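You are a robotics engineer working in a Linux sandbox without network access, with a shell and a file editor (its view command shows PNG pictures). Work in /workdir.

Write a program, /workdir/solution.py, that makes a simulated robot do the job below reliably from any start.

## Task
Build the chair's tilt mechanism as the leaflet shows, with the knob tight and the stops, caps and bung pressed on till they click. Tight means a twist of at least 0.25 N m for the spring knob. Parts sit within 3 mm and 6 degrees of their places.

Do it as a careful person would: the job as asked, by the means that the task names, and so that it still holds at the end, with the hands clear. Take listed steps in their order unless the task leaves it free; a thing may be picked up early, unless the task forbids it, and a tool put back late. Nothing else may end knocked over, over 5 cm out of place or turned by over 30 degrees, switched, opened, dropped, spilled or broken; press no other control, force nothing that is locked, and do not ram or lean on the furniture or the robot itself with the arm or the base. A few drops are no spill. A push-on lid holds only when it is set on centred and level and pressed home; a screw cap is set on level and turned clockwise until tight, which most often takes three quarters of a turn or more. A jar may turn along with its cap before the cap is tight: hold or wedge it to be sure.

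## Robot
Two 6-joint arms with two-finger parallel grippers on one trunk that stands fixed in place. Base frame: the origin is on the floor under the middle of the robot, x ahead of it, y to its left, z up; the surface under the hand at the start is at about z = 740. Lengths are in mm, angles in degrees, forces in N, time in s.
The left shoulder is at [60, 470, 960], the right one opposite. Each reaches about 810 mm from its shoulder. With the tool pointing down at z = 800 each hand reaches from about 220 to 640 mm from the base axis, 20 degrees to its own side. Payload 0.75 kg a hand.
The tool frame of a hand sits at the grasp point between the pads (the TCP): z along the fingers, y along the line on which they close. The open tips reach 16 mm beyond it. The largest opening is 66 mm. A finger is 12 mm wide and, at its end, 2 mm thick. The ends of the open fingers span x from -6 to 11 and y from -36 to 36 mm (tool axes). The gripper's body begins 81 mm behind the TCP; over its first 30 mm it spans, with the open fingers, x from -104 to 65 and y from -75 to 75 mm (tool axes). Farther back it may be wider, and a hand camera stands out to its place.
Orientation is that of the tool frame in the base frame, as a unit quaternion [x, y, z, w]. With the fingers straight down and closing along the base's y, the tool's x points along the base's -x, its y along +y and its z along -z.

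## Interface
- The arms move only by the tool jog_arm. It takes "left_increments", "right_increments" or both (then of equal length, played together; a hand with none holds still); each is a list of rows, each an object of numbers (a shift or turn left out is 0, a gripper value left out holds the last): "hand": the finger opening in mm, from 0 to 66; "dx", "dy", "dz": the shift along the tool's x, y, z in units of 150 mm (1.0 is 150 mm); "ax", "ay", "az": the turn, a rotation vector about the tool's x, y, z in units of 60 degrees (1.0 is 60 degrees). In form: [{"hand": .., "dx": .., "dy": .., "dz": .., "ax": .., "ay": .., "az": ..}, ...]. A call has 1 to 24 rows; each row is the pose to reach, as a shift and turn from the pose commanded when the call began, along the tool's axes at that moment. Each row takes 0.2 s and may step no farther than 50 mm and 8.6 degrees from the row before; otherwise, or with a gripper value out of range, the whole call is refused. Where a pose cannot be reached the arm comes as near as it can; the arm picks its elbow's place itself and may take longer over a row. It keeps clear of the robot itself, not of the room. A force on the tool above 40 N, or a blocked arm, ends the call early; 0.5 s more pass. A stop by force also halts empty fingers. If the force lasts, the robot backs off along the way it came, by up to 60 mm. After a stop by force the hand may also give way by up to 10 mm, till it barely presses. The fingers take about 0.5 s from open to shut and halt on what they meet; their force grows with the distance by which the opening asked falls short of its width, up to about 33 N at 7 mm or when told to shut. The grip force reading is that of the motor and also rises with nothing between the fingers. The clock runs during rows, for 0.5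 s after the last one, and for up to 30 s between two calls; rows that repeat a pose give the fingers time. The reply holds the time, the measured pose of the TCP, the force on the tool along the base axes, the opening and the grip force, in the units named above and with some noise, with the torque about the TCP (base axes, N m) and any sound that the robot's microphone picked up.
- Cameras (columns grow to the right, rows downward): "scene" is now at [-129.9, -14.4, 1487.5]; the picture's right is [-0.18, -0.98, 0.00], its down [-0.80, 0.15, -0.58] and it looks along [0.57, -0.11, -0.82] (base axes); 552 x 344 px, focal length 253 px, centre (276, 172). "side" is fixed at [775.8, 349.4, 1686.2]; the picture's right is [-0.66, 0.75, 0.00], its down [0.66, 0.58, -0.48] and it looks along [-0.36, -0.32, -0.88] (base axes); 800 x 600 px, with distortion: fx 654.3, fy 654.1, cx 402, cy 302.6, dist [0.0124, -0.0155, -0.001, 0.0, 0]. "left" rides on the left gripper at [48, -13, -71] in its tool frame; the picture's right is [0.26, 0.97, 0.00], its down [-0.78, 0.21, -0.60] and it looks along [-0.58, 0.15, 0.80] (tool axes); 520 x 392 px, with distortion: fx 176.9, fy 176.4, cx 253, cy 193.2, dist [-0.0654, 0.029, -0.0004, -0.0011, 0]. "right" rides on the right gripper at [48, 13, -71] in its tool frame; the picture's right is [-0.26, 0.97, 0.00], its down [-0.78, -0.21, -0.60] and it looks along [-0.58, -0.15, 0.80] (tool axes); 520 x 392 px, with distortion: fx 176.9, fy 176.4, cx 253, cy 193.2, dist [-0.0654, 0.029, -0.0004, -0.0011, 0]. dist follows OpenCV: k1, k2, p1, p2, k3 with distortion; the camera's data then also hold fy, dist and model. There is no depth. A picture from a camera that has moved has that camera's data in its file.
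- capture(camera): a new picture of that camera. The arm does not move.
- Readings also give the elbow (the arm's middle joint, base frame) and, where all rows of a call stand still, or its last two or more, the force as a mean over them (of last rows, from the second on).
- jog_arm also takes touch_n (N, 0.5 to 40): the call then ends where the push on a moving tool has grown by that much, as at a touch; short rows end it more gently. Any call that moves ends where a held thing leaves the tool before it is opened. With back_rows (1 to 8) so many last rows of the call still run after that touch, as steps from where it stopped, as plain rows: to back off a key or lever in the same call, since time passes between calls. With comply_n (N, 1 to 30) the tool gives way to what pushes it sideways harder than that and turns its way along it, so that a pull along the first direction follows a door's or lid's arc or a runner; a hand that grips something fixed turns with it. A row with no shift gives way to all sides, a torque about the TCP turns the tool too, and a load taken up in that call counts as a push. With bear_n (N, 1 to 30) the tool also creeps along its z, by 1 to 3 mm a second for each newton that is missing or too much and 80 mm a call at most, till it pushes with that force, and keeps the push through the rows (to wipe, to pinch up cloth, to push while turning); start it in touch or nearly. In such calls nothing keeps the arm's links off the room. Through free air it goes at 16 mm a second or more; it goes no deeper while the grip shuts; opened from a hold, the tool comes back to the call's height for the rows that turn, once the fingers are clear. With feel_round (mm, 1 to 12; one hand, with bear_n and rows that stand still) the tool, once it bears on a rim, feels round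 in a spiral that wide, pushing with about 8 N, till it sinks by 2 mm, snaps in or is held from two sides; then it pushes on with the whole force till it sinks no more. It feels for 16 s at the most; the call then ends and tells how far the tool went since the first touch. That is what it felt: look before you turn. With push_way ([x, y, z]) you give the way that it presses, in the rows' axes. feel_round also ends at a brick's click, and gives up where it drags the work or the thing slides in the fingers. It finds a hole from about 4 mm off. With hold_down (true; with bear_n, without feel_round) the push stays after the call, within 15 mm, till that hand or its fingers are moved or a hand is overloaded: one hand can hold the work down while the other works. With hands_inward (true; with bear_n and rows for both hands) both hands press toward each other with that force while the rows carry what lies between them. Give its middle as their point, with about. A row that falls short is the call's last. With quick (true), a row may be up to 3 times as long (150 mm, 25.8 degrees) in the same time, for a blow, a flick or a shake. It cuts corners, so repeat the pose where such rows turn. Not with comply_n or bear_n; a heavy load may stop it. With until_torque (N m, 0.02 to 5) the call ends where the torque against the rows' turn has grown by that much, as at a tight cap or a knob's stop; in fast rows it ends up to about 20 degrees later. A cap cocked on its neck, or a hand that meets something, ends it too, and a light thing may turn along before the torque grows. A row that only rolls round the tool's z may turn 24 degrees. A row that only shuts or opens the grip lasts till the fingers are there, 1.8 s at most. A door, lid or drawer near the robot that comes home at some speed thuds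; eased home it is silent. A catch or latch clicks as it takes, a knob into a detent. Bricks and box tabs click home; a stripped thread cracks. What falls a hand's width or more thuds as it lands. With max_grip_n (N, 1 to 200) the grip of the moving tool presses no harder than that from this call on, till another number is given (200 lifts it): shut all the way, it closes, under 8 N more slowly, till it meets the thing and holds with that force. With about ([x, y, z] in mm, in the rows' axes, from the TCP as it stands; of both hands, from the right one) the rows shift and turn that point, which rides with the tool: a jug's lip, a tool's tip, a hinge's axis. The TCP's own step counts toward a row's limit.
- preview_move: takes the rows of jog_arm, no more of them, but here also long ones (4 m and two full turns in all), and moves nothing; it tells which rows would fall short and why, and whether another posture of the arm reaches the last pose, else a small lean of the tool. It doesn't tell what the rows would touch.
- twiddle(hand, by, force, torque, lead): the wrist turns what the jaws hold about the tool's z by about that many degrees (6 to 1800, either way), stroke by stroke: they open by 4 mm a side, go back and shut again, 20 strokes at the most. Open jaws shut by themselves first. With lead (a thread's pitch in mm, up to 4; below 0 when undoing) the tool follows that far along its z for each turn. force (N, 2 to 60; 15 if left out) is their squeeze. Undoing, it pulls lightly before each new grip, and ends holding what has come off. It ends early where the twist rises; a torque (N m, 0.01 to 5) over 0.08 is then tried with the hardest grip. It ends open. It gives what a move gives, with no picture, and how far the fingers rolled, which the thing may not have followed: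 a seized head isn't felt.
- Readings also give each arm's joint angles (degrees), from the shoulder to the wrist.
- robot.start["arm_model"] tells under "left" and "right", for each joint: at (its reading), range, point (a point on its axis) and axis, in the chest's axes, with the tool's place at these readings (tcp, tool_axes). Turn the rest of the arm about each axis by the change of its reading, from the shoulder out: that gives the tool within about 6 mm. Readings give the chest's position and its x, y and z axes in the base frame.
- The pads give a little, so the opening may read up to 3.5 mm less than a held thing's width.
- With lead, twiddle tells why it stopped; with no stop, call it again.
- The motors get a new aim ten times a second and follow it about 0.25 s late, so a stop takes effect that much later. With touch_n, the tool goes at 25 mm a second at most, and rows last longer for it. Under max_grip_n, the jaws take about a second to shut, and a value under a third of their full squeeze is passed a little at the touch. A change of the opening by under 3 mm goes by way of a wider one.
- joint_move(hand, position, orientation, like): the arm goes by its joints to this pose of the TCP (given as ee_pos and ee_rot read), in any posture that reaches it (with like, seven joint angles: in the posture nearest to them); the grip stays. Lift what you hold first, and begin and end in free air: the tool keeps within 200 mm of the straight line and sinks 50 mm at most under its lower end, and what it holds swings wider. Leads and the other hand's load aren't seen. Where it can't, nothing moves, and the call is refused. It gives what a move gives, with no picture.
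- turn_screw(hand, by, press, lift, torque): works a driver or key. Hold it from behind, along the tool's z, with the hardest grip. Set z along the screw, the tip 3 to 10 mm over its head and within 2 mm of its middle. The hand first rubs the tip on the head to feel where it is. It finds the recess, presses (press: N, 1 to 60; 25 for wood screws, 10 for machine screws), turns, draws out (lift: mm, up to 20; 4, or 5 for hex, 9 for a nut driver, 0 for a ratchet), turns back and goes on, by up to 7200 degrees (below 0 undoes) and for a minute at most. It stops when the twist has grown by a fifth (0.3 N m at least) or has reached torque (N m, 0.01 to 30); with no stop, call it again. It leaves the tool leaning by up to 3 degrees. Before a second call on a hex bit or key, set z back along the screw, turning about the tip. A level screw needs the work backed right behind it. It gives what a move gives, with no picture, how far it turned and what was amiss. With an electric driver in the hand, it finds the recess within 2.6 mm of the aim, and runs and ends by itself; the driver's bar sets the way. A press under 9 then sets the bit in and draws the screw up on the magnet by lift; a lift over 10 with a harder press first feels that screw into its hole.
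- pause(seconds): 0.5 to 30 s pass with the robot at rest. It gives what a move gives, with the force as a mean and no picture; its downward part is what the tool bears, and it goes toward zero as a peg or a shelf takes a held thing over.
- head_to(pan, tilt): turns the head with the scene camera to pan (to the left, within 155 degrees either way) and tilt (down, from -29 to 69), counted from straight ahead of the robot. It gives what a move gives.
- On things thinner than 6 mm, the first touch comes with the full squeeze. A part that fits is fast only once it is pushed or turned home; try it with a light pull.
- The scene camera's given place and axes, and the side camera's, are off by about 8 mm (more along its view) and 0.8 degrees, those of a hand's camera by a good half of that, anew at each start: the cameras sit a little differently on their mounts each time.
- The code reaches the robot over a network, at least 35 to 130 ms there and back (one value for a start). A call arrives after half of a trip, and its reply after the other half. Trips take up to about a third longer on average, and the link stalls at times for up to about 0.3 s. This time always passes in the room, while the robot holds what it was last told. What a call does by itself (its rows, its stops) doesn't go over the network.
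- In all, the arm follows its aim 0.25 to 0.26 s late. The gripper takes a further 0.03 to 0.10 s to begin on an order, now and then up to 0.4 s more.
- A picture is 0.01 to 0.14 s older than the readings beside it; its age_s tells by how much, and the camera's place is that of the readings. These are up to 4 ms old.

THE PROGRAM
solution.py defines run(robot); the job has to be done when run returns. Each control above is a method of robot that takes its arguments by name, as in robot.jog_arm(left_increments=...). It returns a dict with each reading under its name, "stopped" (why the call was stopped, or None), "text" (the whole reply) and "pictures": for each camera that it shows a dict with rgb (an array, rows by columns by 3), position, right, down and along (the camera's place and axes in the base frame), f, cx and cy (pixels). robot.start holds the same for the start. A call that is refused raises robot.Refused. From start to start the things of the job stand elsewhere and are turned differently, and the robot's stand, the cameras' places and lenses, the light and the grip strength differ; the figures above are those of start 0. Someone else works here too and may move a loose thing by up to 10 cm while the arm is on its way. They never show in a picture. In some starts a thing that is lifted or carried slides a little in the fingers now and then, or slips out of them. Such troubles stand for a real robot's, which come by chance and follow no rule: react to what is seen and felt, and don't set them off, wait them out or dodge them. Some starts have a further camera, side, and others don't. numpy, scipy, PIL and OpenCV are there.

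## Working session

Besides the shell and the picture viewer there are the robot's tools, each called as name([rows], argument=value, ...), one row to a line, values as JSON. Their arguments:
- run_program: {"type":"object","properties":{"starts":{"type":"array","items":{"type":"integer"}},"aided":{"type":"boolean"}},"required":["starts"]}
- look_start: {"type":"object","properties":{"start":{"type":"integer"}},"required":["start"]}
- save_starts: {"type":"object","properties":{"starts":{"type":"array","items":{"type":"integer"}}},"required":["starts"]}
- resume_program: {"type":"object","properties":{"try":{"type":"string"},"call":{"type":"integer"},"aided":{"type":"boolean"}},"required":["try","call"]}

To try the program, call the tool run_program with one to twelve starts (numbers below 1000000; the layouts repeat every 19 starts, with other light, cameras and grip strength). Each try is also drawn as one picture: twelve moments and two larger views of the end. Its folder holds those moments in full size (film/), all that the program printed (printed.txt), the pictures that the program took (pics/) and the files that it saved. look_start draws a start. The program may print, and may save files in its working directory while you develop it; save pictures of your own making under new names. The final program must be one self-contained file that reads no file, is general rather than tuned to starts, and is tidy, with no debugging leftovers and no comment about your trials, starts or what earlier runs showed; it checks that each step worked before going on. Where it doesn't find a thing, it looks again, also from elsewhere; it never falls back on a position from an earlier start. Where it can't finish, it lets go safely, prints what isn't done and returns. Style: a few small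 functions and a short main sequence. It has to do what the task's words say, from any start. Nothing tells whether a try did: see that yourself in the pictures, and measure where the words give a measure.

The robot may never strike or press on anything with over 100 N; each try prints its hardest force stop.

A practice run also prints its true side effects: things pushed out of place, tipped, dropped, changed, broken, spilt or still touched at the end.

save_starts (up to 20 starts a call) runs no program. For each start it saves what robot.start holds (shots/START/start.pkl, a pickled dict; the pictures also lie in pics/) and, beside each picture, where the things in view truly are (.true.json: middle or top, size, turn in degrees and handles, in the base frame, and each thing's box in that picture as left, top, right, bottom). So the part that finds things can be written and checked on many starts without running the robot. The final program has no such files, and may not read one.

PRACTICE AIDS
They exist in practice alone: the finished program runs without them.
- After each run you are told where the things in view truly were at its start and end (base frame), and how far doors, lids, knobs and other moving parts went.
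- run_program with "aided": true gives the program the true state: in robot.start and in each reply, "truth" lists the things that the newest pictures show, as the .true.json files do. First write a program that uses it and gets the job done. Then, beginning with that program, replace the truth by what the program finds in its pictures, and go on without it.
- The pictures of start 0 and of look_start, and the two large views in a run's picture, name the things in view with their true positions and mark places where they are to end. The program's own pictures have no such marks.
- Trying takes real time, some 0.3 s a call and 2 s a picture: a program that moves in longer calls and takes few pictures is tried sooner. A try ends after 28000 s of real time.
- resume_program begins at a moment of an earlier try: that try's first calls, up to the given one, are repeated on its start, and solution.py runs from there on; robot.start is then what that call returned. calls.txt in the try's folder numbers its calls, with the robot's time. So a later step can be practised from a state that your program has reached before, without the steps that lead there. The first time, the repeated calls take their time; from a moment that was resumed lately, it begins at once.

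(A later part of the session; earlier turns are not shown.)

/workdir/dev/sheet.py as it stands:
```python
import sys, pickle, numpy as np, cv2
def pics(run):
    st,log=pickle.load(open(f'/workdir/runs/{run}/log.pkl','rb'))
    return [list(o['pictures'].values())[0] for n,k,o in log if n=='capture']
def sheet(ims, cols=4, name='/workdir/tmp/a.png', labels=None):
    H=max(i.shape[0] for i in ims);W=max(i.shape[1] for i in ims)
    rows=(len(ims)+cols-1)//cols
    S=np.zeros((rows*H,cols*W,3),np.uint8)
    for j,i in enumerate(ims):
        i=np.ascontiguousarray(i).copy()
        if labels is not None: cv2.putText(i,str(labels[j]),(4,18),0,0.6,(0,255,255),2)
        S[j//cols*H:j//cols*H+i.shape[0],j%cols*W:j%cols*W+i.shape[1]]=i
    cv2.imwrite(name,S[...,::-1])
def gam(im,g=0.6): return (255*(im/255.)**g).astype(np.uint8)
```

```bash
cd /workdir; cat lib/geo.py lib/edge.py lib/parts.py
```

```text
import cv2
import numpy as np
from scipy.spatial import ConvexHull
from scipy.spatial.transform import Rotation

X, Y, Z = np.eye(3)


def unit(v):
    v = np.asarray(v, float)
    return v / np.maximum(np.linalg.norm(v, axis=-1, keepdims=True), 1e-12)


def pose(p=(0, 0, 0), R=None):
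    T = np.eye(4)
    T[:3, 3] = p
    if R is not None:
        T[:3, :3] = R
    return T


def turn(axis, degrees):
    return Rotation.from_rotvec(unit(axis) * np.radians(degrees)).as_matrix()


def inv(T):
    return pose(-T[:3, :3].T @ T[:3, 3], T[:3, :3].T)


def apply(T, points):
    return np.asarray(points, float) @ T[:3, :3].T + T[:3, 3]


def to_pose(v):
    """Pose from a shift in mm and a rotation vector in degrees."""
    return pose(v[:3], Rotation.from_rotvec(v[3:6], degrees=True).as_matrix())


def to_vector(T):
    return np.r_[T[:3, 3], Rotation.from_matrix(T[:3, :3]).as_rotvec(degrees=True)]


def frame(z, x=None):
    """Axes with the given z, and x as near as possible to the given one."""
    z = unit(z)
    if x is None:
        x = X if abs(z[0]) < 0.8 else Y
    y = unit(np.cross(z, x))
    return np.column_stack([np.cross(y, z), y, z])


def dots(a, b, step):
    """Points and tangents along a straight edge."""
    n = max(2, int(round(np.linalg.norm(b - a) / step)))
    return np.c_[a + np.outer((np.arange(n) + 0.5) / n, b - a), np.tile(unit(b - a), (n, 1))]


class Block:
    """A convex body with flat faces. Without paint it is a hole."""

    def __init__(self, corners, paint):
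        self.place, self.paint, self.corners = np.eye(4), paint, np.array(corners, float)
        self.planes = np.unique(ConvexHull(self.corners).equations.round(7) + 0.0, axis=0)
        on = np.abs(self.corners @ self.planes[:, :3].T + self.planes[:, 3]) < 1e-4
        self.sides = [(self.corners[i], self.corners[j])
                      for i in range(len(on)) for j in range(i) if (on[i] & on[j]).sum() > 1]

    def span(self, eye, rays):
        """Where each ray enters and leaves, and the numbers of the faces there."""
        slope = rays @ self.planes[:, :3].T
        t = -(self.planes[:, :3] @ eye + self.planes[:, 3]) / np.where(slope == 0, 1e-9, slope)
        near, far = np.where(slope < 0, t, -np.inf), np.where(slope >= 0, t, np.inf)
        return near.max(1), far.min(1), near.argmax(1), far.argmin(1)

    def edges(self, eye, step):
        return np.vstack([dots(a, b, step) for a, b in self.sides])


class Rod:
    """A cylinder or a blunt cone along an axis. Without paint it is a hole."""

    def __init__(self, radius, start, end, paint, at=(0, 0, 0), axis=Z):
        self.place = pose(np.add(at, axis * start), frame(axis * np.sign(end - start)))
        self.paint, self.radii, self.length = paint, np.broadcast_to(radius, 2), abs(end - start)
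        self.taper = (self.radii[1] - self.radii[0]) / self.length
        self.corners = np.array([(r * np.cos(a), r * np.sin(a), z) for r, z in zip(self.radii, (0, self.length))
                                 for a in np.arange(8) * np.pi / 4])

    def span(self, eye, rays):
        dz = np.where(rays[:, 2] == 0, 1e-9, rays[:, 2])
        flat = np.sort(np.c_[-eye[2] / dz, (self.length - eye[2]) / dz], axis=1)
        r, dr = self.radii[0] + self.taper * eye[2], self.taper * dz
        A, B = (rays[:, :2] ** 2).sum(1) - dr * dr + 1e-12, rays[:, :2] @ eye[:2] - r * dr
        root = np.sqrt(np.maximum(B * B - A * (eye[:2] @ eye[:2] - r * r), 0))
        a, b = (-B - root) / A, (-B + root) / A
        a, b = np.where((A < 0) & (dr < 0), -np.inf, a), np.where((A < 0) & (dr > 0), np.inf, b)
        return np.maximum(a, flat[:, 0]), np.minimum(b, flat[:, 1]), 1 * (a > flat[:, 0]), 1 * (b < flat[:, 1])

    def edges(self, eye, step):
        out = []
        for r, z in zip(self.radii, (0, self.length)):
            a = np.linspace(0, 2 * np.pi, max(12, int(round(6.3 * r / step))), endpoint=False)
            out.append(np.c_[r * np.cos(a), r * np.sin(a), 0 * a + z, -np.sin(a), np.cos(a), 0 * a])
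        wide = np.arccos(np.clip((self.radii[0] + self.taper * eye[2]) / max(np.hypot(*eye[:2]), 1e-6), -1, 1))
        for a in np.arctan2(eye[1], eye[0]) + np.array([-wide, wide]):
            side = np.array([np.cos(a), np.sin(a), 0])
            out.append(dots(side * self.radii[0], side * self.radii[1] + Z * self.length, step))
        return np.vstack(out)


def box(xs, ys, zs, paint):
    return Block([(x, y, z) for x in xs for y in ys for z in zs], paint)


def cast(bodies, rays):
    """Distance, paint and face that each ray from the origin meets first.

    A body is a list of solids with its pose; its holes go through that body alone.
    """
    depth, paint, face = np.full(len(rays), np.inf), np.full(len(rays), "", "U8"), np.full(len(rays), -1)
    count = 0
    for solids, T in bodies:
        spans = []
        for s in solids:
            back = inv(T @ s.place)
            spans.append(s.span(back[:3, 3], rays @ back[:3, :3].T))
        holes = [span for s, span in zip(solids, spans) if s.paint is None]
        for s, (near, far, side, _) in zip(solids, spans):
            count += 1000
            if s.paint is None:
                continue
            for k, (a, b, _, wall) in enumerate(holes):
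                inside = (a <= near + 1e-6) & (near < b)
                near, side = np.where(inside, b, near), np.where(inside, 20 * (k + 1) + wall, side)
            hit = (near < far - 1e-5) & (far > 0) & (near < depth)
            depth[hit], paint[hit], face[hit] = near[hit], s.paint, count + side[hit]
    return depth, paint, face


class View:
    """One picture with its lens; points are in the camera's frame."""

    def __init__(self, picture):
        self.f = np.array([picture["f"], picture.get("fy", picture["f"])])
        self.centre = np.array([picture["cx"], picture["cy"]])
        self.dist = np.array(picture.get("dist", np.zeros(5)), float)
        axes = np.column_stack([picture[k] for k in ("right", "down", "along")])
        self.place = pose(picture["position"], Rotation.from_matrix(axes).as_matrix())
        self.rgb, self.maps = picture["rgb"].astype(np.float32), {}

    def _bend(self, q):
        k1, k2, p1, p2, k3 = self.dist
        x, y = q[..., 0], q[..., 1]
        r = np.minimum(x * x + y * y, 6.0)
        g = 1 + r * (k1 + r * (k2 + r * k3))
        return np.stack([x * g + 2 * p1 * x * y + p2 * (r + 2 * x * x),
                         y * g + 2 * p2 * x * y + p1 * (r + 2 * y * y)], -1)

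    def pixels(self, points):
        return self._bend(points[..., :2] / np.maximum(points[..., 2:], 1e-3)) * self.f + self.centre

    def rays(self, pixels):
        goal = (np.asarray(pixels, float) - self.centre) / self.f
        q = goal.copy()
        for _ in range(12):
            q += 0.85 * (goal - self._bend(q))
        return unit(np.concatenate([q, np.ones(q.shape[:-1] + (1,))], -1))

    def inside(self, pixels, margin=3):
        h, w = self.rgb.shape[:2]
        return np.all((pixels > margin) & (pixels < (w - 1 - margin, h - 1 - margin)), axis=-1)


from geo import *

HUES = {"yellow": (0.16, -1.0), "red": (1.1, -0.08), "blue": (-0.35, 0.5), "orange": (0.83, -0.66),
        "green": (-0.65, -0.34), "brass": (0.2, -0.75)}


def look_of(view, paint):
    """A map that is high where the picture has this paint."""
    if paint not in view.maps:
        if "rgb" not in view.maps:
            small = view.rgb[::4, ::4].reshape(-1, 3) + 4
            grey = small[(np.ptp(np.log(small), axis=1) < 0.3) & (small.mean(1) > 70)]
            white = np.median(grey / grey[:, 1:2], axis=0) if len(grey) > 200 else np.ones(3)
            view.maps["rgb"] = np.log(cv2.GaussianBlur(view.rgb, (0, 0), 0.6) / white + 8).astype(np.float32)
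        r, g, b = cv2.split(view.maps["rgb"])
        tint = np.hypot(r - g, b - g)
        if paint == "":
            out = 0 * g
        elif paint in ("dark", "finger"):
            out = -np.maximum(g, r)
        elif paint in ("steel", "white"):
            out = 0.5 * b - 1.5 * tint
        else:
            along = unit(HUES[paint])
            u, v = (r - g) * along[0] + (b - g) * along[1], (r - g) * along[1] - (b - g) * along[0]
            out = np.clip(u - np.abs(v), 0, 1.5)
        view.maps[paint] = out.astype(np.float32)
    return view.maps[paint]


def sample(image, pixels):
    p = pixels.astype(np.float32)
    return cv2.remap(image, p[..., 0], p[..., 1], cv2.INTER_LINEAR, borderMode=cv2.BORDER_REPLICATE)


def outline(view, body, others=(), step=2.5, creases=False):
    """The body's visible edges between unlike paints: points in its own frame, normals, paints."""
    solids, T = body
    rows = []
    for s in solids:
        e = s.edges(inv(T @ s.place)[:3, 3], step)
        rows.append(np.c_[apply(s.place, e[:, :3]), e[:, 3:] @ s.place[:3, :3].T])
    rows = np.vstack(rows)
    P = apply(T, rows[:, :3])
    uv = view.pixels(P)
    keep = (P[:, 2] > 15) & view.inside(uv, 4)
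    rows, P, uv = rows[keep], P[keep], uv[keep]
    along = unit(view.pixels(P + 0.05 * rows[:, 3:] @ T[:3, :3].T) - uv)
    normal = np.c_[along[:, 1], -along[:, 0]]
    offsets = np.array([-2.0, -0.15, 0.15, 2.0])[:, None, None]
    depth, paint, face = (a.reshape(4, -1) for a in
                          cast([body, *others], view.rays(uv + offsets * normal).reshape(-1, 3)))
    far = np.linalg.norm(P, axis=1)
    keep = (depth[1:3].max(0) > far - 1.0) & (np.abs(depth[1:3].min(0) - far) < 4)
    keep &= (paint[1] != paint[2]) | (creases & (face[1] != face[2]))
    keep &= (paint[0] == paint[1]) & (paint[2] == paint[3]) & ~np.any(paint == "veil", axis=0)
    return rows[keep, :3], normal[keep], paint[1, keep], paint[2, keep]


def contrast(view, pixels, behind, ahead):
    """For rows of pixels across edges: how much more each looks like the paint behind than the one ahead."""
    out = np.zeros(pixels.shape[:2], np.float32)
    for paints, sign in ((behind, 1), (ahead, -1)):
        for paint in set(paints):
            out[paints == paint] += sign * sample(look_of(view, paint), pixels[paints == paint])
    return out


def find_edges(view, uv, normal, behind, ahead, reach):
    """How far along its normal each edge lies in the picture, and how clear it is."""
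    s = np.arange(-reach - 2, reach + 2.1, 0.5)
    pixels = uv[:, None] + s[:, None] * normal[:, None]
    level = contrast(view, pixels, behind, ahead)
    fall = level[:, 2:-6] - level[:, 6:-2]
    same = behind == ahead
    if same.any():
        level = sample(look_of(view, "dark"), pixels[same])
        fall[same] = np.abs(level[:, 2:-6] - level[:, 6:-2])
    best = (np.sqrt(np.maximum(fall, 0)) * np.exp(-0.5 * (s[4:-4] / (1.2 * reach)) ** 2)).argmax(1)
    rows = np.arange(len(uv))
    shift = s[4:-4][best]
    for _ in range(2):
        colours = sample(view.rgb, uv[:, None] + (shift[:, None] + np.arange(-4, 5) * 0.4)[..., None] * normal[:, None])
        jump = colours[:, 0] - colours[:, -1]
        share = np.einsum("nsc,nc->ns", colours - colours[:, -1:], jump) / ((jump ** 2).sum(1)[:, None] + 1e-6)
        shift = shift + np.clip((np.clip(share, -0.2, 1.2).sum(1) - 4.5) * 0.4, -0.6, 0.6)
    clear = np.clip((fall[rows, best] - 0.06) / 0.2, 0, 1) * np.clip(np.linalg.norm(jump, axis=1) / 25, 0, 1)
    return shift, clear


def fit(scenes, spread, reaches=(8, 5, 3, 2), start=None, step=2.5, creases=False):
    """Moves models onto their edges in pictures.

    A scene is (view, solids, pose in the camera as a function of the unknowns, other bodies
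    as such a function). The unknowns are expected at zero within their spread. Returns them,
    their covariance, and for each scene the count of edge points that fit and of all.
    """
    spread = np.asarray(spread, float)
    x = np.zeros(len(spread)) if start is None else np.array(start, float)
    for reach in reaches:
        found = []
        for view, solids, where, others in scenes:
            P, normal, behind, ahead = outline(view, (solids, where(x)), others(x), step, creases)
            uv = view.pixels(apply(where(x), P))
            shift, clear = find_edges(view, uv, normal, behind, ahead, reach) if len(P) else (uv[:, 0], uv[:, 0])
            found.append((view, where, P, normal, uv + shift[:, None] * normal, clear))

        def misses(x):
            return np.concatenate([((view.pixels(apply(where(x), P)) - goal) * normal).sum(1)
                                   for view, where, P, normal, goal, _ in found])

        clear = np.concatenate([f[-1] for f in found])
        r = misses(x)
        J = np.column_stack([(misses(x + d) - r) / 0.01 for d in 0.01 * np.eye(len(x))])
        for scale in np.geomspace(reach, max(0.45, reach / 6), 6):
            w = clear / (1 + (r / scale) ** 2) ** 2 / max(0.7, scale) ** 2
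            information = J.T @ (w[:, None] * J) + np.diag(spread ** -2)
            x = x - np.linalg.solve(information, J.T @ (w * r) + x / spread ** 2)
            r = misses(x)
    good = np.split((np.abs(r) < 1) & (clear > 0.2), np.cumsum([len(f[2]) for f in found])[:-1])
    return x, np.linalg.inv(information), [(int(g.sum()), len(g)) for g in good]


def scan(view, body, others, moves, width=2.0, step=3.0):
    """How well the body's outline suits the picture after each of these moves (poses in the camera)."""
    P, normal, behind, ahead = outline(view, body, others, step)
    if len(P) < 8:
        return np.zeros(len(moves))
    uv = view.pixels(np.einsum("mij,nj->nmi", moves[:, :3, :3], P) + moves[:, :3, 3])
    fall = sum(s * contrast(view, uv - s * width * normal[:, None], behind, ahead) for s in (1, -1))
    return np.tanh(fall / 0.6).mean(0)


def grid(*axes):
    return np.stack(np.meshgrid(*axes, indexing="ij"), -1).reshape(-1, len(axes))
from edge import *

TABLE, TRAY, CRADLE = 740.0, 752.0, 776.0
PEGS = [(-19, -72, 0), (19, -72, 0), (12, 90, 0)]
PIVOT, STUD = np.array([0, -10, 30.0]), np.array([0, 46, 0.0])


def plate_model():
    solids = [box((-75, 75), (-110, 110), (0, 4), "dark"), Rod(4.8, 4, 58, "veil", STUD),
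              Rod(5, 58, 91, "steel", STUD), Rod((5, 4), 91, 92, "steel", STUD)]
    solids += [Rod(4, 0, 4, None, (x, y, 0)) for x in (-60, 60) for y in (-95, 95)]
    solids += [Rod(2.5, 11.5, 11.8, "steel", peg) for peg in PEGS]
    for x in (-1, 1):
        solids += [box((31.3 * x, 45.1 * x), (-26, 6), (4, 19), "dark"),
                   Rod(16, 31.3 * x, 45.1 * x, "dark", PIVOT, X), Rod(8.3, 31.3 * x, 45.1 * x, None, PIVOT, X)]
    return solids


def rocker_model():
    return [box((-30, 30), (-76, -12.4), (-14, 14), "steel"), box((-26, 26), (-12.4, 110), (-14, -7), "steel"),
            Rod(13.8, -30, 30, "steel", axis=X), Rod(18, 14, 36, "steel", (0, -51, 0)),
            Rod(14, 14, 36, None, (0, -51, 0)), Rod(5.8, -14, -7, None, (0, 56, 0)),
            box((-30, 30), (-56, -48), (-4, 4), None), Rod(5.2, -30, 30, None, axis=X)]


def cap_model(radius, height, bore, paint):
    return [Rod((radius - 0.7, radius), 0, 0.7, paint), Rod(radius, 0.7, height - 0.9, paint),
            Rod((radius, radius - 0.9), height - 0.9, height, paint), Rod(bore, 0, height - 4, None)]


def finger_model(side, paint):
    wedge = [(x, y, 16) for x in (8.5, -1.6) for y in (0, 0.3)] + grid((19.9, -17.4), (3.9, 21.4), (-36,)).tolist()
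    root = [(x, y, z) for y in (4, 24.5) for x, z in ((20, -36), (-17.4, -36), (27, -56), (21, -80), (-22, -80), (-22, -52))]
    return [Block(np.multiply(wedge, (1, side, 1)), paint), Block(np.multiply(root, (1, side, 1)), "veil"),
            Rod(13.5, 4.5 * side, 24.5 * side, "veil", (14.8, 0, -51.2), Y)]


MODELS = {
    "plate": plate_model(),
    "rocker": rocker_model(),
    "stop": cap_model(8.6, 12, 2.6, "yellow"),
    "bush": [Rod((7.1, 7.85), 0, 1, "white"), Rod(7.85, 1, 14, "white"), Rod(11.85, 14, 22, "white"), Rod(5.2, 0, 22, None)],
    "pin": [Rod((3.4, 4.9), 0, 3, "brass"), Rod(4.9, 3, 122, "brass"), Rod(9.55, 122, 137, "brass")],
    "pin cap": cap_model(10.1, 18, 5.2, "red"),
    "lever": [Rod(3.5, 0, 150, "steel"), Rod(5.8, 68, 72, "steel"), box((-15.3, 15.3), (-6, 6), (150, 198), "dark")],
    "lever cap": cap_model(8.1, 18, 3.8, "blue"),
    "seat": [Rod(18.4, 0, 6.5, "brass"), Rod(10.2, 6.5, 12, "brass"), Rod(5.5, 0, 12, None)],
    "spring": [Rod(15.5, 0, 44, "green"), Rod(11.9, 0, 44, None)],
    "washer": [Rod(18.2, 0, 5, "white"), Rod(5.8, 0, 5, None)],
    "knob": [Rod(23, 0, 33, "dark")],
    "bung": [Rod(13.7, 0, 13, "orange"), Rod(18, 13, 25, "orange")],
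}
FINGERS = {side: finger_model(side, "veil") for side in (-1, 1)}
```

```bash
cd /workdir; cat lib/arm.py lib/world.py
```

```text
from parts import *
from scipy.optimize import least_squares

JOINTS = [0, 1, 3, 4, 5, 6]
PLAY = np.array([0.26, 0.68, 0.42, 0.1, 0.1, 0.2])
SAFE = 910.0
SAG = np.array([0, 0.55, 0, 0, 0, 0])


class Trouble(Exception):
    """Something did not go as planned."""


def gap_between(A, B):
    """Shift and turn from A to B along the base axes."""
    return np.r_[B[:3, 3] - A[:3, 3], Rotation.from_matrix(B[:3, :3] @ A[:3, :3].T).as_rotvec(degrees=True)]


def between(A, B, share):
    d = gap_between(A, B) * share
    return pose(A[:3, 3] + d[:3], to_pose(d)[:3, :3] @ A[:3, :3])


class Chain:
    """An arm's kinematics; joint angles are in degrees."""

    def __init__(self, start, hand):
        model, chest = start["arm_model"][hand], np.array(start["chest position"])
        self.at, self.range = np.array(model["at"])[JOINTS], np.array(model["range"])[JOINTS]
        self.points, self.axes = np.array(model["point"])[JOINTS] + chest, unit(np.array(model["axis"])[JOINTS])
        self.tool = pose(model["tcp"] + chest, Rotation.from_matrix(np.transpose(model["tool_axes"])).as_matrix())

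    def place(self, q):
        """The tool's pose, and how it changes with each joint."""
        turns = Rotation.from_rotvec(self.axes * (q - self.at)[:, None], degrees=True).as_matrix()
        R, p, axes, points = np.eye(3), np.zeros(3), np.zeros((6, 3)), np.zeros((6, 3))
        for k, (step, axis, point) in enumerate(zip(turns, self.axes, self.points)):
            axes[k], points[k] = R @ axis, R @ point + p
            R, p = R @ step, p + R @ (point - step @ point)
        T = pose(p, R) @ self.tool
        return T, np.vstack([np.radians(np.cross(axes, T[:3, 3] - points)).T, axes.T])

    def solve(self, T, q):
        """The joint angles near q that give the pose T, or None."""
        q = np.array(q, float)
        for _ in range(30):
            now, J = self.place(q)
            miss = gap_between(now, T)
            if np.abs(miss).max() < 0.005:
                inside = np.all((q > self.range[:, 0] + 3) & (q < self.range[:, 1] - 3))
                return q if inside else None
            step = np.linalg.solve(J.T @ J + 1e-4 * np.eye(6), J.T @ miss)
            q += step * min(1, 25 / np.abs(step).max())
        return None

    def posture(self, T):
        """Joint angles for the pose T with the elbow up and the wrist bent down, or None."""
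        upper, fore, hand = (np.linalg.norm(b - a) for a, b in ((self.points[1], self.points[2]),
                             (self.points[2], self.points[4]), (self.points[4], self.tool[:3, 3])))
        wrist = T[:3, 3] - hand * T[:3, 2] - self.points[1]
        far = np.linalg.norm(wrist)
        if not 150 < far < upper + fore - 5:
            return None
        slope = np.degrees(np.arccos(wrist[2] / far))
        lift = np.degrees(np.arccos((upper ** 2 + far ** 2 - fore ** 2) / (2 * upper * far)))
        drop = np.degrees(np.arccos((fore ** 2 + far ** 2 - upper ** 2) / (2 * fore * far)))
        shoulder = slope - lift - np.degrees(np.arccos(unit(self.points[2] - self.points[1])[2])) + self.at[1]
        q = np.array([np.degrees(np.arctan2(wrist[1], wrist[0])) * self.axes[0, 2], shoulder, slope + drop - shoulder, 0, 0, 0])
        straight, J = self.place(q)
        F = frame(J[3:, 3], np.cross(J[3:, 4], J[3:, 3]))
        q[3:] = Rotation.from_matrix(F.T @ T[:3, :3] @ straight[:3, :3].T @ F).as_euler("ZYZ", degrees=True)
        q[5] *= np.sign(J[3:, 3] @ J[3:, 5])
        return self.solve(T, q) if q[4] > 12 and abs(q[3]) < 135 else None


def tool_axes(heading, pitch):
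    """Fingers that close level, the camera's side toward the heading, and the tips swung that way by pitch."""
    return turn(Z, heading) @ turn(Y, -pitch) @ np.diag([1.0, -1, -1])


class Arm:
    """One arm with its hand camera. Poses are true ones, as far as the readings' errors are known."""

    def __init__(self, robot, hand):
        self.robot, self.hand, self.side = robot, hand, 1 if hand == "left" else -1
        self.chain = Chain(robot.start, hand)
        self.read(robot.start)
        self.mount = inv(self.chain.place(self.q)[0]) @ View(robot.start["pictures"][hand]).place
        self.aim, self.error = self.q + SAG, np.zeros(9)

    def read(self, reply):
        self.reply, self.gap = reply, reply[self.hand + "_finger_gap"]
        q = np.array(reply[self.hand + "_joint angles"])[JOINTS]
        told = pose(reply[self.hand + "_ee_pos"], Rotation.from_quat(reply[self.hand + "_ee_rot"]).as_matrix())
        now, J = self.chain.place(q)
        self.q = q + np.linalg.solve(J.T @ J + 0.3 * np.eye(6), J.T @ gap_between(now, told))

    def true(self, q=None, error=None):
        q, error = self.q if q is None else q, self.error if error is None else error
        return pose(error[6:]) @ self.chain.place(q + error[:6])[0]

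    def solve(self, T, near=None):
        q = self.chain.solve(pose(-self.error[6:]) @ T, (self.q if near is None else near) + self.error[:6])
        return None if q is None else q - self.error[:6]

    def posture(self, T):
        q = self.chain.posture(pose(-self.error[6:]) @ T)
        return None if q is None else q - self.error[:6]

    def jog(self, aims, grip=None, **options):
        """Commands these joint angles, one row each, and tells whether all rows ran."""
        back = inv(self.chain.place(self.aim)[0])
        rows = [to_vector(back @ self.chain.place(q)[0]) / (150, 150, 150, 60, 60, 60) for q in aims]
        rows = [dict(zip(("dx", "dy", "dz", "ax", "ay", "az"), map(float, row))) for row in rows]
        if grip is not None:
            rows[0]["hand"] = float(grip)
        self.read(self.robot.jog_arm(**{self.hand + "_increments": rows}, **options))
        self.aim = np.array(aims[-1])
        return not self.reply["stopped"]

    def follow(self, path, grip=None, trust=0.7, **options):
        """Runs along joint angles, leading each joint by its friction, and learns from where it ends."""
        aims, last, lead = [], self.q, self.aim - self.q - SAG
        for q in path:
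            moves = np.clip((np.abs(q - last) - 0.02) / 0.06, 0, 1)
            lead = moves * np.sign(q - last) * PLAY + (1 - moves) * np.clip(lead, -PLAY, PLAY)
            aims.append(q + SAG + lead)
            last = q
        aims = self.subdivide([self.aim] + aims)
        for k in range(0, len(aims), 20):
            rows = aims[k:k + 20]
            if not self.jog(rows + rows[-1:] * (k + 20 >= len(aims)), grip, **options):
                self.aim = self.q + SAG
                return False
        self.aim = self.aim + trust * (self.q - path[-1])
        return True

    def subdivide(self, aims):
        out = []
        for a, b in zip(aims, aims[1:]):
            d = gap_between(self.chain.place(a)[0], self.chain.place(b)[0])
            n = int(max(np.linalg.norm(d[:3]) / 44, np.linalg.norm(d[3:]) / 7.6, np.abs(b - a).max() / 12)) + 1
            out += [a + (b - a) * (k + 1) / n for k in range(n)]
        return out

    def line(self, T, step=30.0, start=None):
        """Joint angles along the straight way to T, or None."""
        q = self.q if start is None else start
        A, path = self.true(q), []
        d = gap_between(A, T)
        n = int(max(np.linalg.norm(d[:3]) / step, np.linalg.norm(d[3:]) / 6)) + 1
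        for k in range(n):
            q, last = self.solve(between(A, T, (k + 1) / n), q), q
            if q is None or np.abs(q - last).max() > 45:
                return None
            path.append(q)
        return path

    def move(self, T, grip=None, within=None, step=30.0, **options):
        """Goes straight to T through free air, and corrects until it is within so many mm."""
        for _ in range(5):
            path = self.line(T, step)
            if path is None:
                raise Trouble("a pose is out of reach")
            if not self.follow(path, grip, **options):
                raise Trouble("the %s arm was stopped" % self.hand)
            if within is None or np.linalg.norm(gap_between(self.true(), T) * (1, 1, 1, 0.5, 0.5, 0.5)) < within:
                break

    def travel(self, T, grip=None, height=SAFE):
        """Goes up, over by its joints, and down to T."""
        end = self.posture(T)
        if end is None:
            raise Trouble("a pose is out of reach")
        rise, sink = self.climb(self.q, height), self.climb(end, height)
        over = np.linspace(rise[-1], sink[-1], int(np.abs(rise[-1] - sink[-1]).max() / 6) + 2)[1:]
        for q in over[:-1]:
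            while self.true(q)[2, 3] < height - 15:
                q[1] -= 1
        if not self.follow(rise[1:] + list(over) + sink[-2::-1], grip):
            raise Trouble("the %s arm was stopped" % self.hand)

    def climb(self, q, height):
        """Joint angles from q up to a height: straight as far as the arm reaches, then by the shoulder."""
        path = [q]
        while self.true(path[-1])[2, 3] < height - 1:
            T = self.true(path[-1])
            q = self.solve(pose(Z * min(30, height - T[2, 3])) @ T, path[-1])
            smooth = q is not None and np.abs(q - path[-1]).max() < 20
            path.append(q if smooth else path[-1] - (0, 2.5, 0, 0, 0, 0))
        return path

    def grip(self, opening, **options):
        self.jog([self.aim], opening, **options)

    def look(self):
        """A picture, with the joint angles and the opening that go with it."""
        view = View(self.robot.capture(camera=self.hand)["pictures"][self.hand])
        view.q, view.gap = self.q, self.gap
        return view

    def camera(self, view):
        return self.true(view.q) @ self.mount

    def fingers(self, view):
        return [(FINGERS[s], inv(self.mount) @ pose(Y * s * view.gap / 2)) for s in (-1, 1)]

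    def fit_mount(self, views):
        """Finds how the camera sits on the hand from the outlines of the fingers."""
        fingers = {s: finger_model(s, "finger") for s in (-1, 1)}
        shifts, score = grid(*[np.arange(-13.5, 14, 1.5)] * 3), 0
        for view in views[:3]:
            for s in (-1, 1):
                T = inv(self.mount) @ pose(Y * s * view.gap / 2)
                moves = np.tile(T, (len(shifts), 1, 1))
                moves[:, :3, 3] -= shifts @ T[:3, :3].T
                score = score + scan(view, (fingers[s], T), [], moves, 2.5)
        first, nominal = shifts[np.argmax(score)], self.mount

        def mount(x):
            return pose(x[:3]) @ nominal @ to_pose(np.r_[0, 0, 0, x[3:]])

        def finger(view, s):
            return lambda x: inv(mount(x)) @ pose(Y * s * view.gap / 2)

        scenes = [(v, fingers[s], finger(v, s), lambda x, v=v, s=s: [(FINGERS[-s], finger(v, -s)(x))])
                  for v in views for s in (-1, 1)]
        x, _, counts = fit(scenes, (8, 8, 8, 0.3, 0.3, 0.3), (5, 3, 2, 2), np.r_[first, 0, 0, 0], 1.5)
        self.mount = mount(x)
        return x, np.sum(counts, axis=0)
from arm import *


def flat(x, y, yaw, z=TABLE):
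    return pose((x, y, z), turn(Z, yaw))


def yaw_of(T):
    return np.degrees(np.arctan2(T[1, 0], T[0, 0]))


def viewpoint(arm, spot, heading, pitch, distance):
    """The tool pose from which the camera has the spot ahead of the fingers."""
    R = tool_axes(heading, pitch)
    return pose(spot - R @ (arm.mount[:3, 3] + Z * distance), R)


def outward(arm, spot):
    d = spot - arm.chain.points[1]
    return np.degrees(np.arctan2(d[1], d[0]))


def lock_plate(arm, view, guess, doubt, bodies=()):
    """The plate's pose in the camera, from a guess in the room that may be some mm off."""
    T, others = inv(arm.camera(view)) @ guess, arm.fingers(view) + list(bodies)
    steps = np.arange(-doubt, doubt + 0.1, 3.0)
    moves = np.array([T @ flat(*g, 0) for g in grid(steps, steps, steps[np.abs(steps) < 13] / 2)])
    T = moves[np.argmax(scan(view, (MODELS["plate"], T), others, moves, 4, 6))]
    x, cover, (count,) = fit([(view, MODELS["plate"], lambda x: T @ to_pose(x), lambda x: others)],
                             (10, 10, 10, 3, 3, 3), (16, 10, 6, 4, 3, 2))
    return T @ to_pose(x), count, np.sqrt(np.diag(cover))


def fit_errors(arms, sights, plate):
    """Finds the errors of both arms' readings from their sights of the plate; returns its pose."""
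    def misses(x):
        at = flat(*x[18:])
        out = [to_vector(inv(seen) @ inv(arm.true(q, x[9 * arms.index(arm):][:9]) @ arm.mount) @ at) * (1, 1, 1, 3, 3, 3)
               for arm, q, seen in sights]
        return np.r_[np.ravel(out), x[:18] / np.tile((1, 1, 1, 4, 4, 4, 8, 8, 8), 2)]

    found = least_squares(misses, np.r_[arms[0].error, arms[1].error, plate[:2, 3], yaw_of(plate)], loss="soft_l1")
    for k, arm in enumerate(arms):
        arm.error = found.x[9 * k:][:9]
    return flat(*found.x[18:]), found.fun[:-18].reshape(-1, 6)


def park(arm, grip=None):
    arm.travel(pose((360, 400 * arm.side, 960), tool_axes(-120 * arm.side, 0)), grip)
```

```bash
cd /workdir; cat lib/skills.py lib/dbg.py lib/x4.py show.py
```

```text
from world import *
from dbg import *


def refine(arm, view, name, guess, spread, doubt=0.0, bodies=(), creases=False, axes=None):
    """A part's pose in the room, from a guess whose spread is given along the axes (the room's if none)."""
    C, solids, others = inv(arm.camera(view)), MODELS[name], arm.fingers(view) + list(bodies)
    about = pose(guess[:3, 3], axes)

    def where(x):
        return C @ about @ to_pose(x) @ inv(about) @ guess

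    first = np.zeros(6)
    if doubt:
        steps = np.arange(-doubt, doubt + 0.1, 1.5)
        tries = grid(steps, steps, [0], [0], [0], np.arange(-2, 3) * 2.0 if spread[5] > 3 else [0])
        first = tries[np.argmax(scan(view, (solids, where(first)), others, np.array([where(x) for x in tries])))]
    x, cover, (count,) = fit([(view, solids, where, lambda x: others)], spread, (6, 4, 3, 2), first, 1.5, creases)
    say('   refine', name, x, count, np.sqrt(np.diag(cover)))
    return inv(C) @ where(x), count


def grasp_pose(point, heading, pitch, depth):
    R = tool_axes(heading, pitch)
    return pose(point - R @ (3.3, 0, depth), R)


def pick(arm, name, part, spot, heading, pitch, depth, opening, spread, force=200):
    T = grasp_pose(apply(part, spot), heading, pitch, depth)
    arm.travel(T @ pose(-50 * Z), 66)
    part, count = refine(arm, arm.look(), name, part, spread, 9)
    T = grasp_pose(apply(part, spot), heading, pitch, depth)
    arm.move(T @ pose(-22 * Z), opening, 1.5)
    arm.move(T, within=1.5, step=8)
    say('grasp', name, 'off', to_vector(inv(T) @ arm.true()))
    held = inv(arm.true()) @ part
    arm.grip(0, max_grip_n=force)
    arm.jog([arm.aim] * 2)
    say('   gap', arm.gap, arm.reply[arm.hand + '_grasp_force'], extra(arm.reply))
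    held[1, 3] -= apply(held, spot)[1]
    arm.move(pose(35 * Z) @ arm.true(), step=10)
    say('   lifted gap', arm.gap, extra(arm.reply))
    return held


def aligned(tool, held, goal, spin=False):
    """The tool pose that brings the held part to the goal; a round part keeps its spin."""
    if spin:
        return goal @ inv(held)
    now = tool @ held
    return pose(goal[:3, 3], frame(goal[:3, 2], now[:3, 0])) @ inv(held)


def sight(arm, name, held, plate, placed=(), creases=False):
    """Looks again at the held part and the plate."""
    view = arm.look()
    C, tool = arm.camera(view), arm.true(view.q)
    bodies = [(MODELS[n], inv(C) @ plate @ T) for n, T in placed]
    part, count = refine(arm, view, name, tool @ held, (2, 1, 2, 2, 3, 2), 0, bodies + [(MODELS["plate"], inv(C) @ plate)], creases, tool[:3, :3])
    seen, count, sd = lock_plate(arm, view, plate, 6, bodies + [(MODELS[name], inv(C) @ part)])
    say('   plate', to_vector(inv(plate) @ C @ seen), count, sd)
    arm.robot.notes.append((arm.robot.n - 1, arm.hand, arm.mount, view.gap, [(name, inv(C) @ part), ('plate', seen)] + [(n, seen @ T) for n, T in placed]))
    return inv(tool) @ part, C @ seen


def bear(arm, way, force, rows=2, **options):
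    """Pushes along the way with the rows standing still."""
    q = arm.q
    arm.jog([arm.aim] * rows, bear_n=force, push_way=[float(v) for v in arm.true()[:3, :3].T @ way], **options)
    arm.aim = arm.q + SAG
    say('   bear', force, options, gap_between(arm.true(q), arm.true()), arm.reply[arm.hand + '_ft_force'], extra(arm.reply))


def calibrate(arms, plate):
    sights = []
    for arm in arms:
        views, poses = [], []
        spot = plate[:3, 3] + Z * 20
        out = outward(arm, spot)
        for h, p, d in ((50, -25, 230), (0, -40, 220), (-40, -25, 230), (-70, 0, 230), (-110, 35, 210), (-130, 20, 210), (-130, 45, 220)):
            for more in (0, 10, 20):
                T = viewpoint(arm, spot, out + 180 - h * arm.side, p + more * (1 if abs(h) > 90 else -1), d)
                T[2, 3] = max(T[2, 3], 875)
                if arm.posture(T) is not None:
                    poses.append(T)
                    break
        for k, T in enumerate(poses):
            arm.travel(T, 66 if k != 2 else 10, 875)
            views.append(arm.look())
        say(arm.hand, len(poses), 'mount', *arm.fit_mount(views))
        for v in views:
            seen, count, sd = lock_plate(arm, v, plate, 30)
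            if count[0] > 0.5 * count[1]:
                sights.append((arm, v.q, seen))
        park(arm)
    plate, res = fit_errors(arms, sights, plate)
    say(np.abs(res).mean(0), plate[:3, 3], yaw_of(plate), arms[0].error, arms[1].error)
    return plate


from arm import *
import pickle, time
np.set_printoptions(precision=2, suppress=True, linewidth=200)


class Tap:
    """Logs every call."""
    def __init__(s, robot):
        s.r, s.start, s.Refused, s.log, s.truth, s.n = robot, robot.start, robot.Refused, [], {}, 0
        s.notes = []
        s.note(robot.start)
    def note(s, out):
        if out.get('truth'): s.seen = out['truth']
    def __getattr__(s, name):
        def call(**k):
            out = getattr(s.r, name)(**k)
            s.n += 1
            s.log.append((name, k, out)); s.note(out)
            return out
        return call
    def save(s):
        pickle.dump((s.start, s.log), open('log.pkl', 'wb'))
        pickle.dump(s.notes, open('notes.pkl', 'wb'))


def thing(truth, name, near=None):
    L = [t for t in truth if t['name'] == name]
    if near is not None: L.sort(key=lambda t: np.linalg.norm(np.array(t['centre'][:2]) - near[:2]))
    return L[0] if L else None


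def say(*a):
    with open('out.txt', 'a') as f: print(*a, file=f)


def extra(reply):
    return [l for l in reply['text'].split('\n') if l and not l.startswith(('left_', 'right_', 'chest', 'head pan', 'time_s', 'left joints', 'right joints'))]


def keep(arms, plate, **more):
    say('STATE', arms[0].robot.n, repr(dict(mounts=[to_vector(a.mount).round(3).tolist() for a in arms], errors=[a.error.round(3).tolist() for a in arms], plate=to_vector(plate).round(2).tolist(), **more)))
from skills import *


def run(robot):
    robot = Tap(robot)
    try:
        arms = left, right = [Arm(robot, h) for h in ('left', 'right')]
        truth = robot.start['truth']
        t = thing(truth, 'cheek plate')
        for a in arms: park(a)
        plate = calibrate(arms, flat(*t['centre'][:2], t['yaw']))
        keep(arms, plate)
        placed = []
        for k, (t, peg) in enumerate(zip([t for t in truth if t['name'] == 'tilt stop'], PEGS)):
            pitch = (20, 20, 30)[k]
            held = pick(left, 'stop', pose((*t['centre'][:2], t['foot_top_z'][0])), (0, 0, 8), -60, pitch, 11.5, 34, (8, 8, 1.5, .3, .3, .01))
            seat = pose(np.add(peg, (0, 0, 4)))
            left.travel(aligned(pose(R=tool_axes(-90, pitch)), held, plate @ seat @ pose(25 * Z)))
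            held, plate = sight(left, 'stop', held, plate, placed)
            goal = plate @ seat @ pose(11 * Z)
            left.move(aligned(left.true(), held, goal), within=1.0, step=8)
            held, plate = sight(left, 'stop', held, plate, placed)
            say('before', to_vector(inv(plate @ seat) @ left.true() @ held))
            if k == 0:
                for z in (8, 6, 4, 2, 0, -3, -6, -9, -12, -15):
                    left.move(aligned(left.true(), held, plate @ seat @ pose(z * Z)), trust=0)
                    say(z, to_vector(inv(plate @ seat) @ left.true() @ held), left.reply['left_ft_force'], extra(left.reply))
            else:
                bear(left, -Z, 20, feel_round=4)
            say('after', to_vector(inv(plate @ seat) @ left.true() @ held), robot.n)
            held, plate = sight(left, 'stop', held, plate, placed)
            say('seen', to_vector(inv(plate @ seat) @ left.true() @ held))
            left.move(left.true(), trust=0)
            left.grip(34)
            left.move(left.true() @ pose(-45 * Z))
            placed.append(('stop', seat))
            left.look()
            say(thing(robot.seen, 'tilt stop', apply(plate, peg)), apply(plate, peg), robot.n)
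        t = thing(truth, 'socket rocker')
        held = pick(left, 'rocker', flat(*t['centre'][:2], t['yaw'], 774) @ pose(-17 * Y), (0, -51, 26), t['yaw'], 20, 8, 56, (8, 8, 1.5, .5, .5, 5))
        seat = pose(PIVOT)
        left.travel(aligned(None, held, plate @ seat @ pose(95 * Z), True))
        held, plate = sight(left, 'rocker', held, plate, placed, True)
        left.move(aligned(None, held, plate @ seat @ pose(82 * Z), True), within=1.0)
        held, plate = sight(left, 'rocker', held, plate, placed, True)
        for z in (80, 78, 76, 74, 72, 68, 60, 45, 35, 30, 25, 15, 5, 0, -4):
            left.move(aligned(None, held, plate @ seat @ pose(z * Z), True), trust=0.3 if z > 0 else 0)
            at = to_vector(inv(plate @ seat) @ left.true() @ held)
            say(z, at, left.reply['left_ft_force'], extra(left.reply))
            if at[2] > z + 5: break
        held, plate = sight(left, 'rocker', held, plate, placed, True)
        say('seen', to_vector(inv(plate @ seat) @ left.true() @ held), robot.n)
        left.move(left.true(), trust=0)
        left.grip(56)
        left.move(left.true() @ pose(-60 * Z))
        left.look()
        park(left)
        keep(arms, plate)
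    finally:
        robot.save()
import sys;sys.path.insert(0,'/workdir/lib');sys.path.append('/workdir/dev')
from dbg import *
from sheet import sheet
run=sys.argv[1];st,log=pickle.load(open(f'/workdir/runs/{run}/log.pkl','rb'));notes=pickle.load(open(f'/workdir/runs/{run}/notes.pkl','rb'))
N={}
for n in notes: N[n[0]]=n
idx=[i for i,l in enumerate(log) if l[0]=='capture']
if len(sys.argv)<3: print([(i,log[i][1]['camera'][0]+('*' if i in N else '')) for i in idx]);sys.exit()
sel=[int(a) for a in sys.argv[2].split(',')];z=int(sys.argv[3]) if len(sys.argv)>3 else 2
crop=[int(a) for a in sys.argv[4].split(',')] if len(sys.argv)>4 else (0,260,60,460)
ims=[]
for i in sel:
    v=View(list(log[i][2]['pictures'].values())[0]);im=cv2.resize((255*(v.rgb/255)**.7).astype(np.uint8),None,fx=z,fy=z,interpolation=cv2.INTER_CUBIC)
    if i in N:
        _,h,mount,gap,B=N[i];B=[(MODELS[n] if isinstance(n,str) else n,T) for n,T in B];F=[(FINGERS[s],inv(mount)@pose(Y*s*gap/2)) for s in(-1,1)]
        for k,b in enumerate(B):
            P=outline(v,b,F+B[:k]+B[k+1:],2,False)[0]
            for p in v.pixels(apply(b[1],P)): cv2.circle(im,tuple(np.round(((p+.5)*z-.5)*16).astype(int)),11,[(0,255,0),(255,0,255),(0,255,255)][min(k,2)],-1,cv2.LINE_AA,4)
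    ims.append(im[crop[0]*z:crop[1]*z,crop[2]*z:crop[3]*z])
sheet(ims,max(1,min(len(ims),1700//ims[0].shape[1])),labels=sel)
```

```bash
cd /workdir; cat runs/009_start15/out.txt | cut -c1-260; python show.py 009_start15; ls start0/pics pics tmp | head -80
```

```text
left 7 mount [ 0.68 -4.02 -1.07 -0.31 -0.58 -0.44] [ 982 1109]
right 7 mount [ 0.13 -4.21 -2.75 -0.77 -0.17  0.4 ] [ 989 1141]
[0.48 0.71 0.37 0.8  0.61 0.41] [413.49 -14.28 740.  ] -90.26367777070409 [ 1.39  0.78 -1.32 -3.64 -1.24  0.84 -7.07 -0.34 -0.29] [-0.65 -0.03 -0.12  1.8   1.86 -0.13  7.07  0.34  1.02]
STATE 34 {'mounts': [[47.806, -17.219, -72.299, -30.919, -24.643, 72.124], [48.487, 8.183, -73.026, -26.307, -33.944, 101.064]], 'errors': [[1.394, 0.781, -1.325, -3.642, -1.24, 0.838, -7.071, -0.343, -0.287], [-0.652, -0.027, -0.122, 1.804, 1.863, -0.127, 7.0
   refine stop [ 2.38 -0.44 -2.03 -0.05  0.04  0.  ] (76, 76) [0.14 0.15 0.94 0.3  0.3  0.01]
grasp stop off [ 3.65 -4.84 -2.1   0.76  0.58 -0.26]
   gap 16.7 33.5 []
   lifted gap 16.8 []
   refine stop [ 0.16  1.18 -1.74  0.11  1.11  0.03] (36, 49) [0.62 0.34 1.18 1.8  2.47 1.97]
   plate [-0.99 -0.71  0.21  0.22  0.67  0.2 ] (112, 119) [0.33 0.11 0.34 0.21 0.28 0.12]
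   refine stop [ 0.78  0.26 -0.64 -0.36  1.68 -0.13] (38, 47) [0.56 0.31 1.12 1.7  2.46 1.97]
   plate [ 0.61 -0.02  0.51  0.21  0.33 -0.11] (112, 121) [0.3  0.13 0.38 0.23 0.21 0.14]
before [-1.1  -0.47 11.94 -1.6  -1.32 58.57]
8 [-1.42  0.71  7.64  0.22  0.23 58.55] [-5.3, 7.0, 2.8] []
6 [-0.16 -0.26  5.39 -0.03  0.34 58.28] [-4.8, 5.0, 2.7] []
4 [ 0.73  0.08  4.13 -0.05 -0.15 58.09] [1.2, -2.1, 3.2] []
2 [ 1.13 -0.25  3.56 -0.05 -0.4  57.97] [0.6, -1.5, 7.8] []
0 [ 1.33 -0.51  3.76  0.08 -0.14 57.94] [-2.3, 3.1, 3.4] []
-3 [ 2.44  0.26  3.73 -0.26 -0.64 57.68] [-0.3, -1.6, 9.2] []
-6 [ 3.09  0.92  3.32 -0.03 -0.9  57.86] [-2.8, 3.5, 12.4] []
-9 [ 4.06  1.47  3.43 -0.12 -1.21 57.64] [-5.7, 4.8, 14.0] []
-12 [ 5.83  2.29  2.36 -0.22 -1.38 57.74] [-5.1, 5.9, 14.5] []
-15 [ 8.17  3.33 -0.51 -0.13 -2.01 58.07] [-3.4, 1.9, 13.2] []
after [ 8.17  3.33 -0.51 -0.13 -2.01 58.07] 63
   refine stop [ 1.67 -0.27 -1.26  0.09  0.61  0.02] (43, 45) [0.49 0.28 1.1  1.65 2.17 1.97]
   plate [-0.17  0.12  0.11 -0.01 -0.05  0.04] (111, 125) [0.23 0.1  0.26 0.17 0.14 0.12]
seen [ 9.45  3.4   1.12 -0.33 -2.57 58.02]
{'name': 'tilt stop', 'centre': [343.0, -7.0, 753.0], 'size': [17.0, 17.0, 12.0], 'yaw': -28.0, 'tilt': 25, 'foot_top_z': [742.0, 763.0]} [340.94   5.44 740.61] 68
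   refine stop [ 2.96  1.22 -0.14 -0.01  0.01 -0.  ] (74, 74) [0.14 0.14 0.88 0.3  0.3  0.01]
grasp stop off [-0.36 -0.6   0.78 -0.07 -0.01 -0.06]
   gap 16.8 33.4 []
   lifted gap 16.8 []
   refine stop [ 0.91  0.54 -1.67 -1.29 -3.74 -0.5 ] (48, 48) [0.36 0.31 0.65 1.73 1.56 1.96]
   plate [-0.69 -0.13  0.04 -0.14 -0.53  0.01] (141, 145) [0.19 0.18 0.2  0.1  0.31 0.05]
   refine stop [-0.08  0.18 -0.35 -0.9  -1.71 -0.38] (48, 48) [0.41 0.28 0.6  1.65 1.9  1.94]
   plate [ 0.04 -0.11  0.02  0.03  0.12  0.06] (124, 127) [0.22 0.18 0.16 0.08 0.31 0.05]
before [ 0.79 -0.35 11.85 -0.21  1.98 59.24]
   bear 20 {'feel_round': 4} [ 0.04  0.23 -9.81 -0.5   0.02 -0.16] [0.1, 1.0, 3.3] ['the left tool went since the first touch: [0.1, -0.2, -0.2]', 'stopped in row 2 (left hand): it sank and bears again, or is held from two sides; the commanded pose is now the 
after [ 0.78 -0.39  2.11 -0.49  1.54 59.08] 89
   refine stop [-0.99  0.61  2.43  0.32 -0.58  0.17] (46, 46) [0.47 0.28 0.63 1.6  2.11 1.92]
   plate [ 0.36 -0.03 -0.13 -0.    0.11  0.01] (111, 116) [0.33 0.27 0.19 0.08 0.41 0.05]
seen [ 0.48 -0.92 -0.36  0.09  1.77 59.07]
{'name': 'tilt stop', 'centre': [338.0, -34.0, 751.0], 'size': [17.0, 17.0, 12.0], 'yaw': 18.0, 'tilt': 0, 'foot_top_z': [745.0, 757.0]} [340.61 -32.37 740.16] 94
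[(4, 'l'), (6, 'l'), (8, 'l'), (10, 'l'), (12, 'l'), (14, 'l'), (16, 'l'), (20, 'r'), (22, 'r'), (24, 'r'), (26, 'r'), (28, 'r'), (30, 'r'), (32, 'r'), (35, 'l'), (46, 'l*'), (52, 'l*'), (63, 'l*'), (67, 'l'), (69, 'l'), (81, 'l*'), (87, 'l*'), (89, 'l*'), (93, 'l')]
pics:

start0/pics:
000_left.json
000_left.png
000_right.json
000_right.png
000_scene.json
000_scene.png
000_side.json
000_side.png

tmp:
a.png
b.png
c.png
side0.png
side12.png
side18.png
side6.png
truth.py
```

View /workdir/start0/pics/000_side.png

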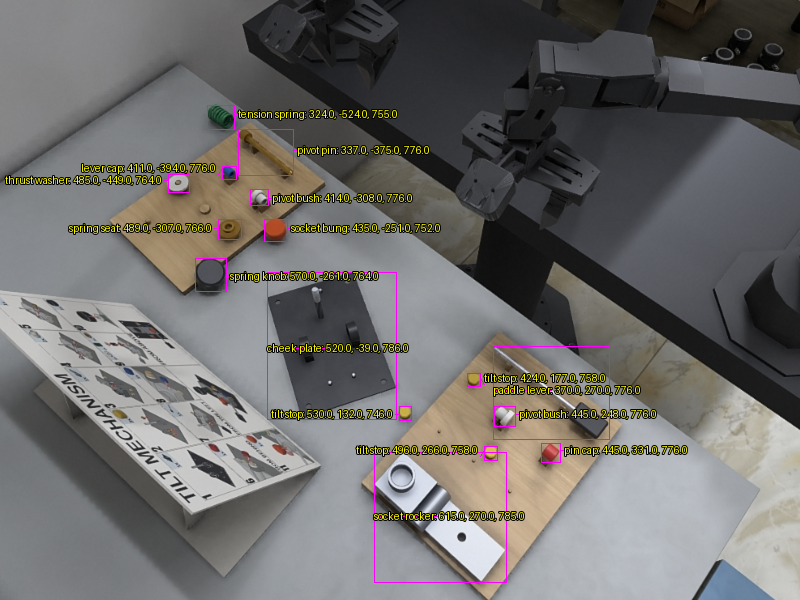

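```bash
cd /workdir; python show.py 009_start15 35,52,63,67,87,89,93 2 0,260,100,420; ls runs/009_start15 runs/009_start15/film; sed -n 85,96p runs/009_start15/calls.txt | cut -c1-200
```

```text
runs/009_start15:
calls.txt
film
film.png
log.pkl
notes.pkl
out.txt
pics
printed.txt
solution.py

runs/009_start15/film:
00_0s.png
01_12s.png
02_25s.png
03_33s.png
04_45s.png
05_60s.png
06_71s.png
07_85s.png
08_96s.png
09_103s.png
10_118s.png
11_133s.png
85 121.0 s jog_arm
86 122.0 s jog_arm
87 122.9 s jog_arm
88 123.0 s capture
89 129.2 s jog_arm
90 129.2 s capture
91 130.4 s jog_arm
92 131.3 s jog_arm
93 132.6 s jog_arm
94 132.6 s capture
```

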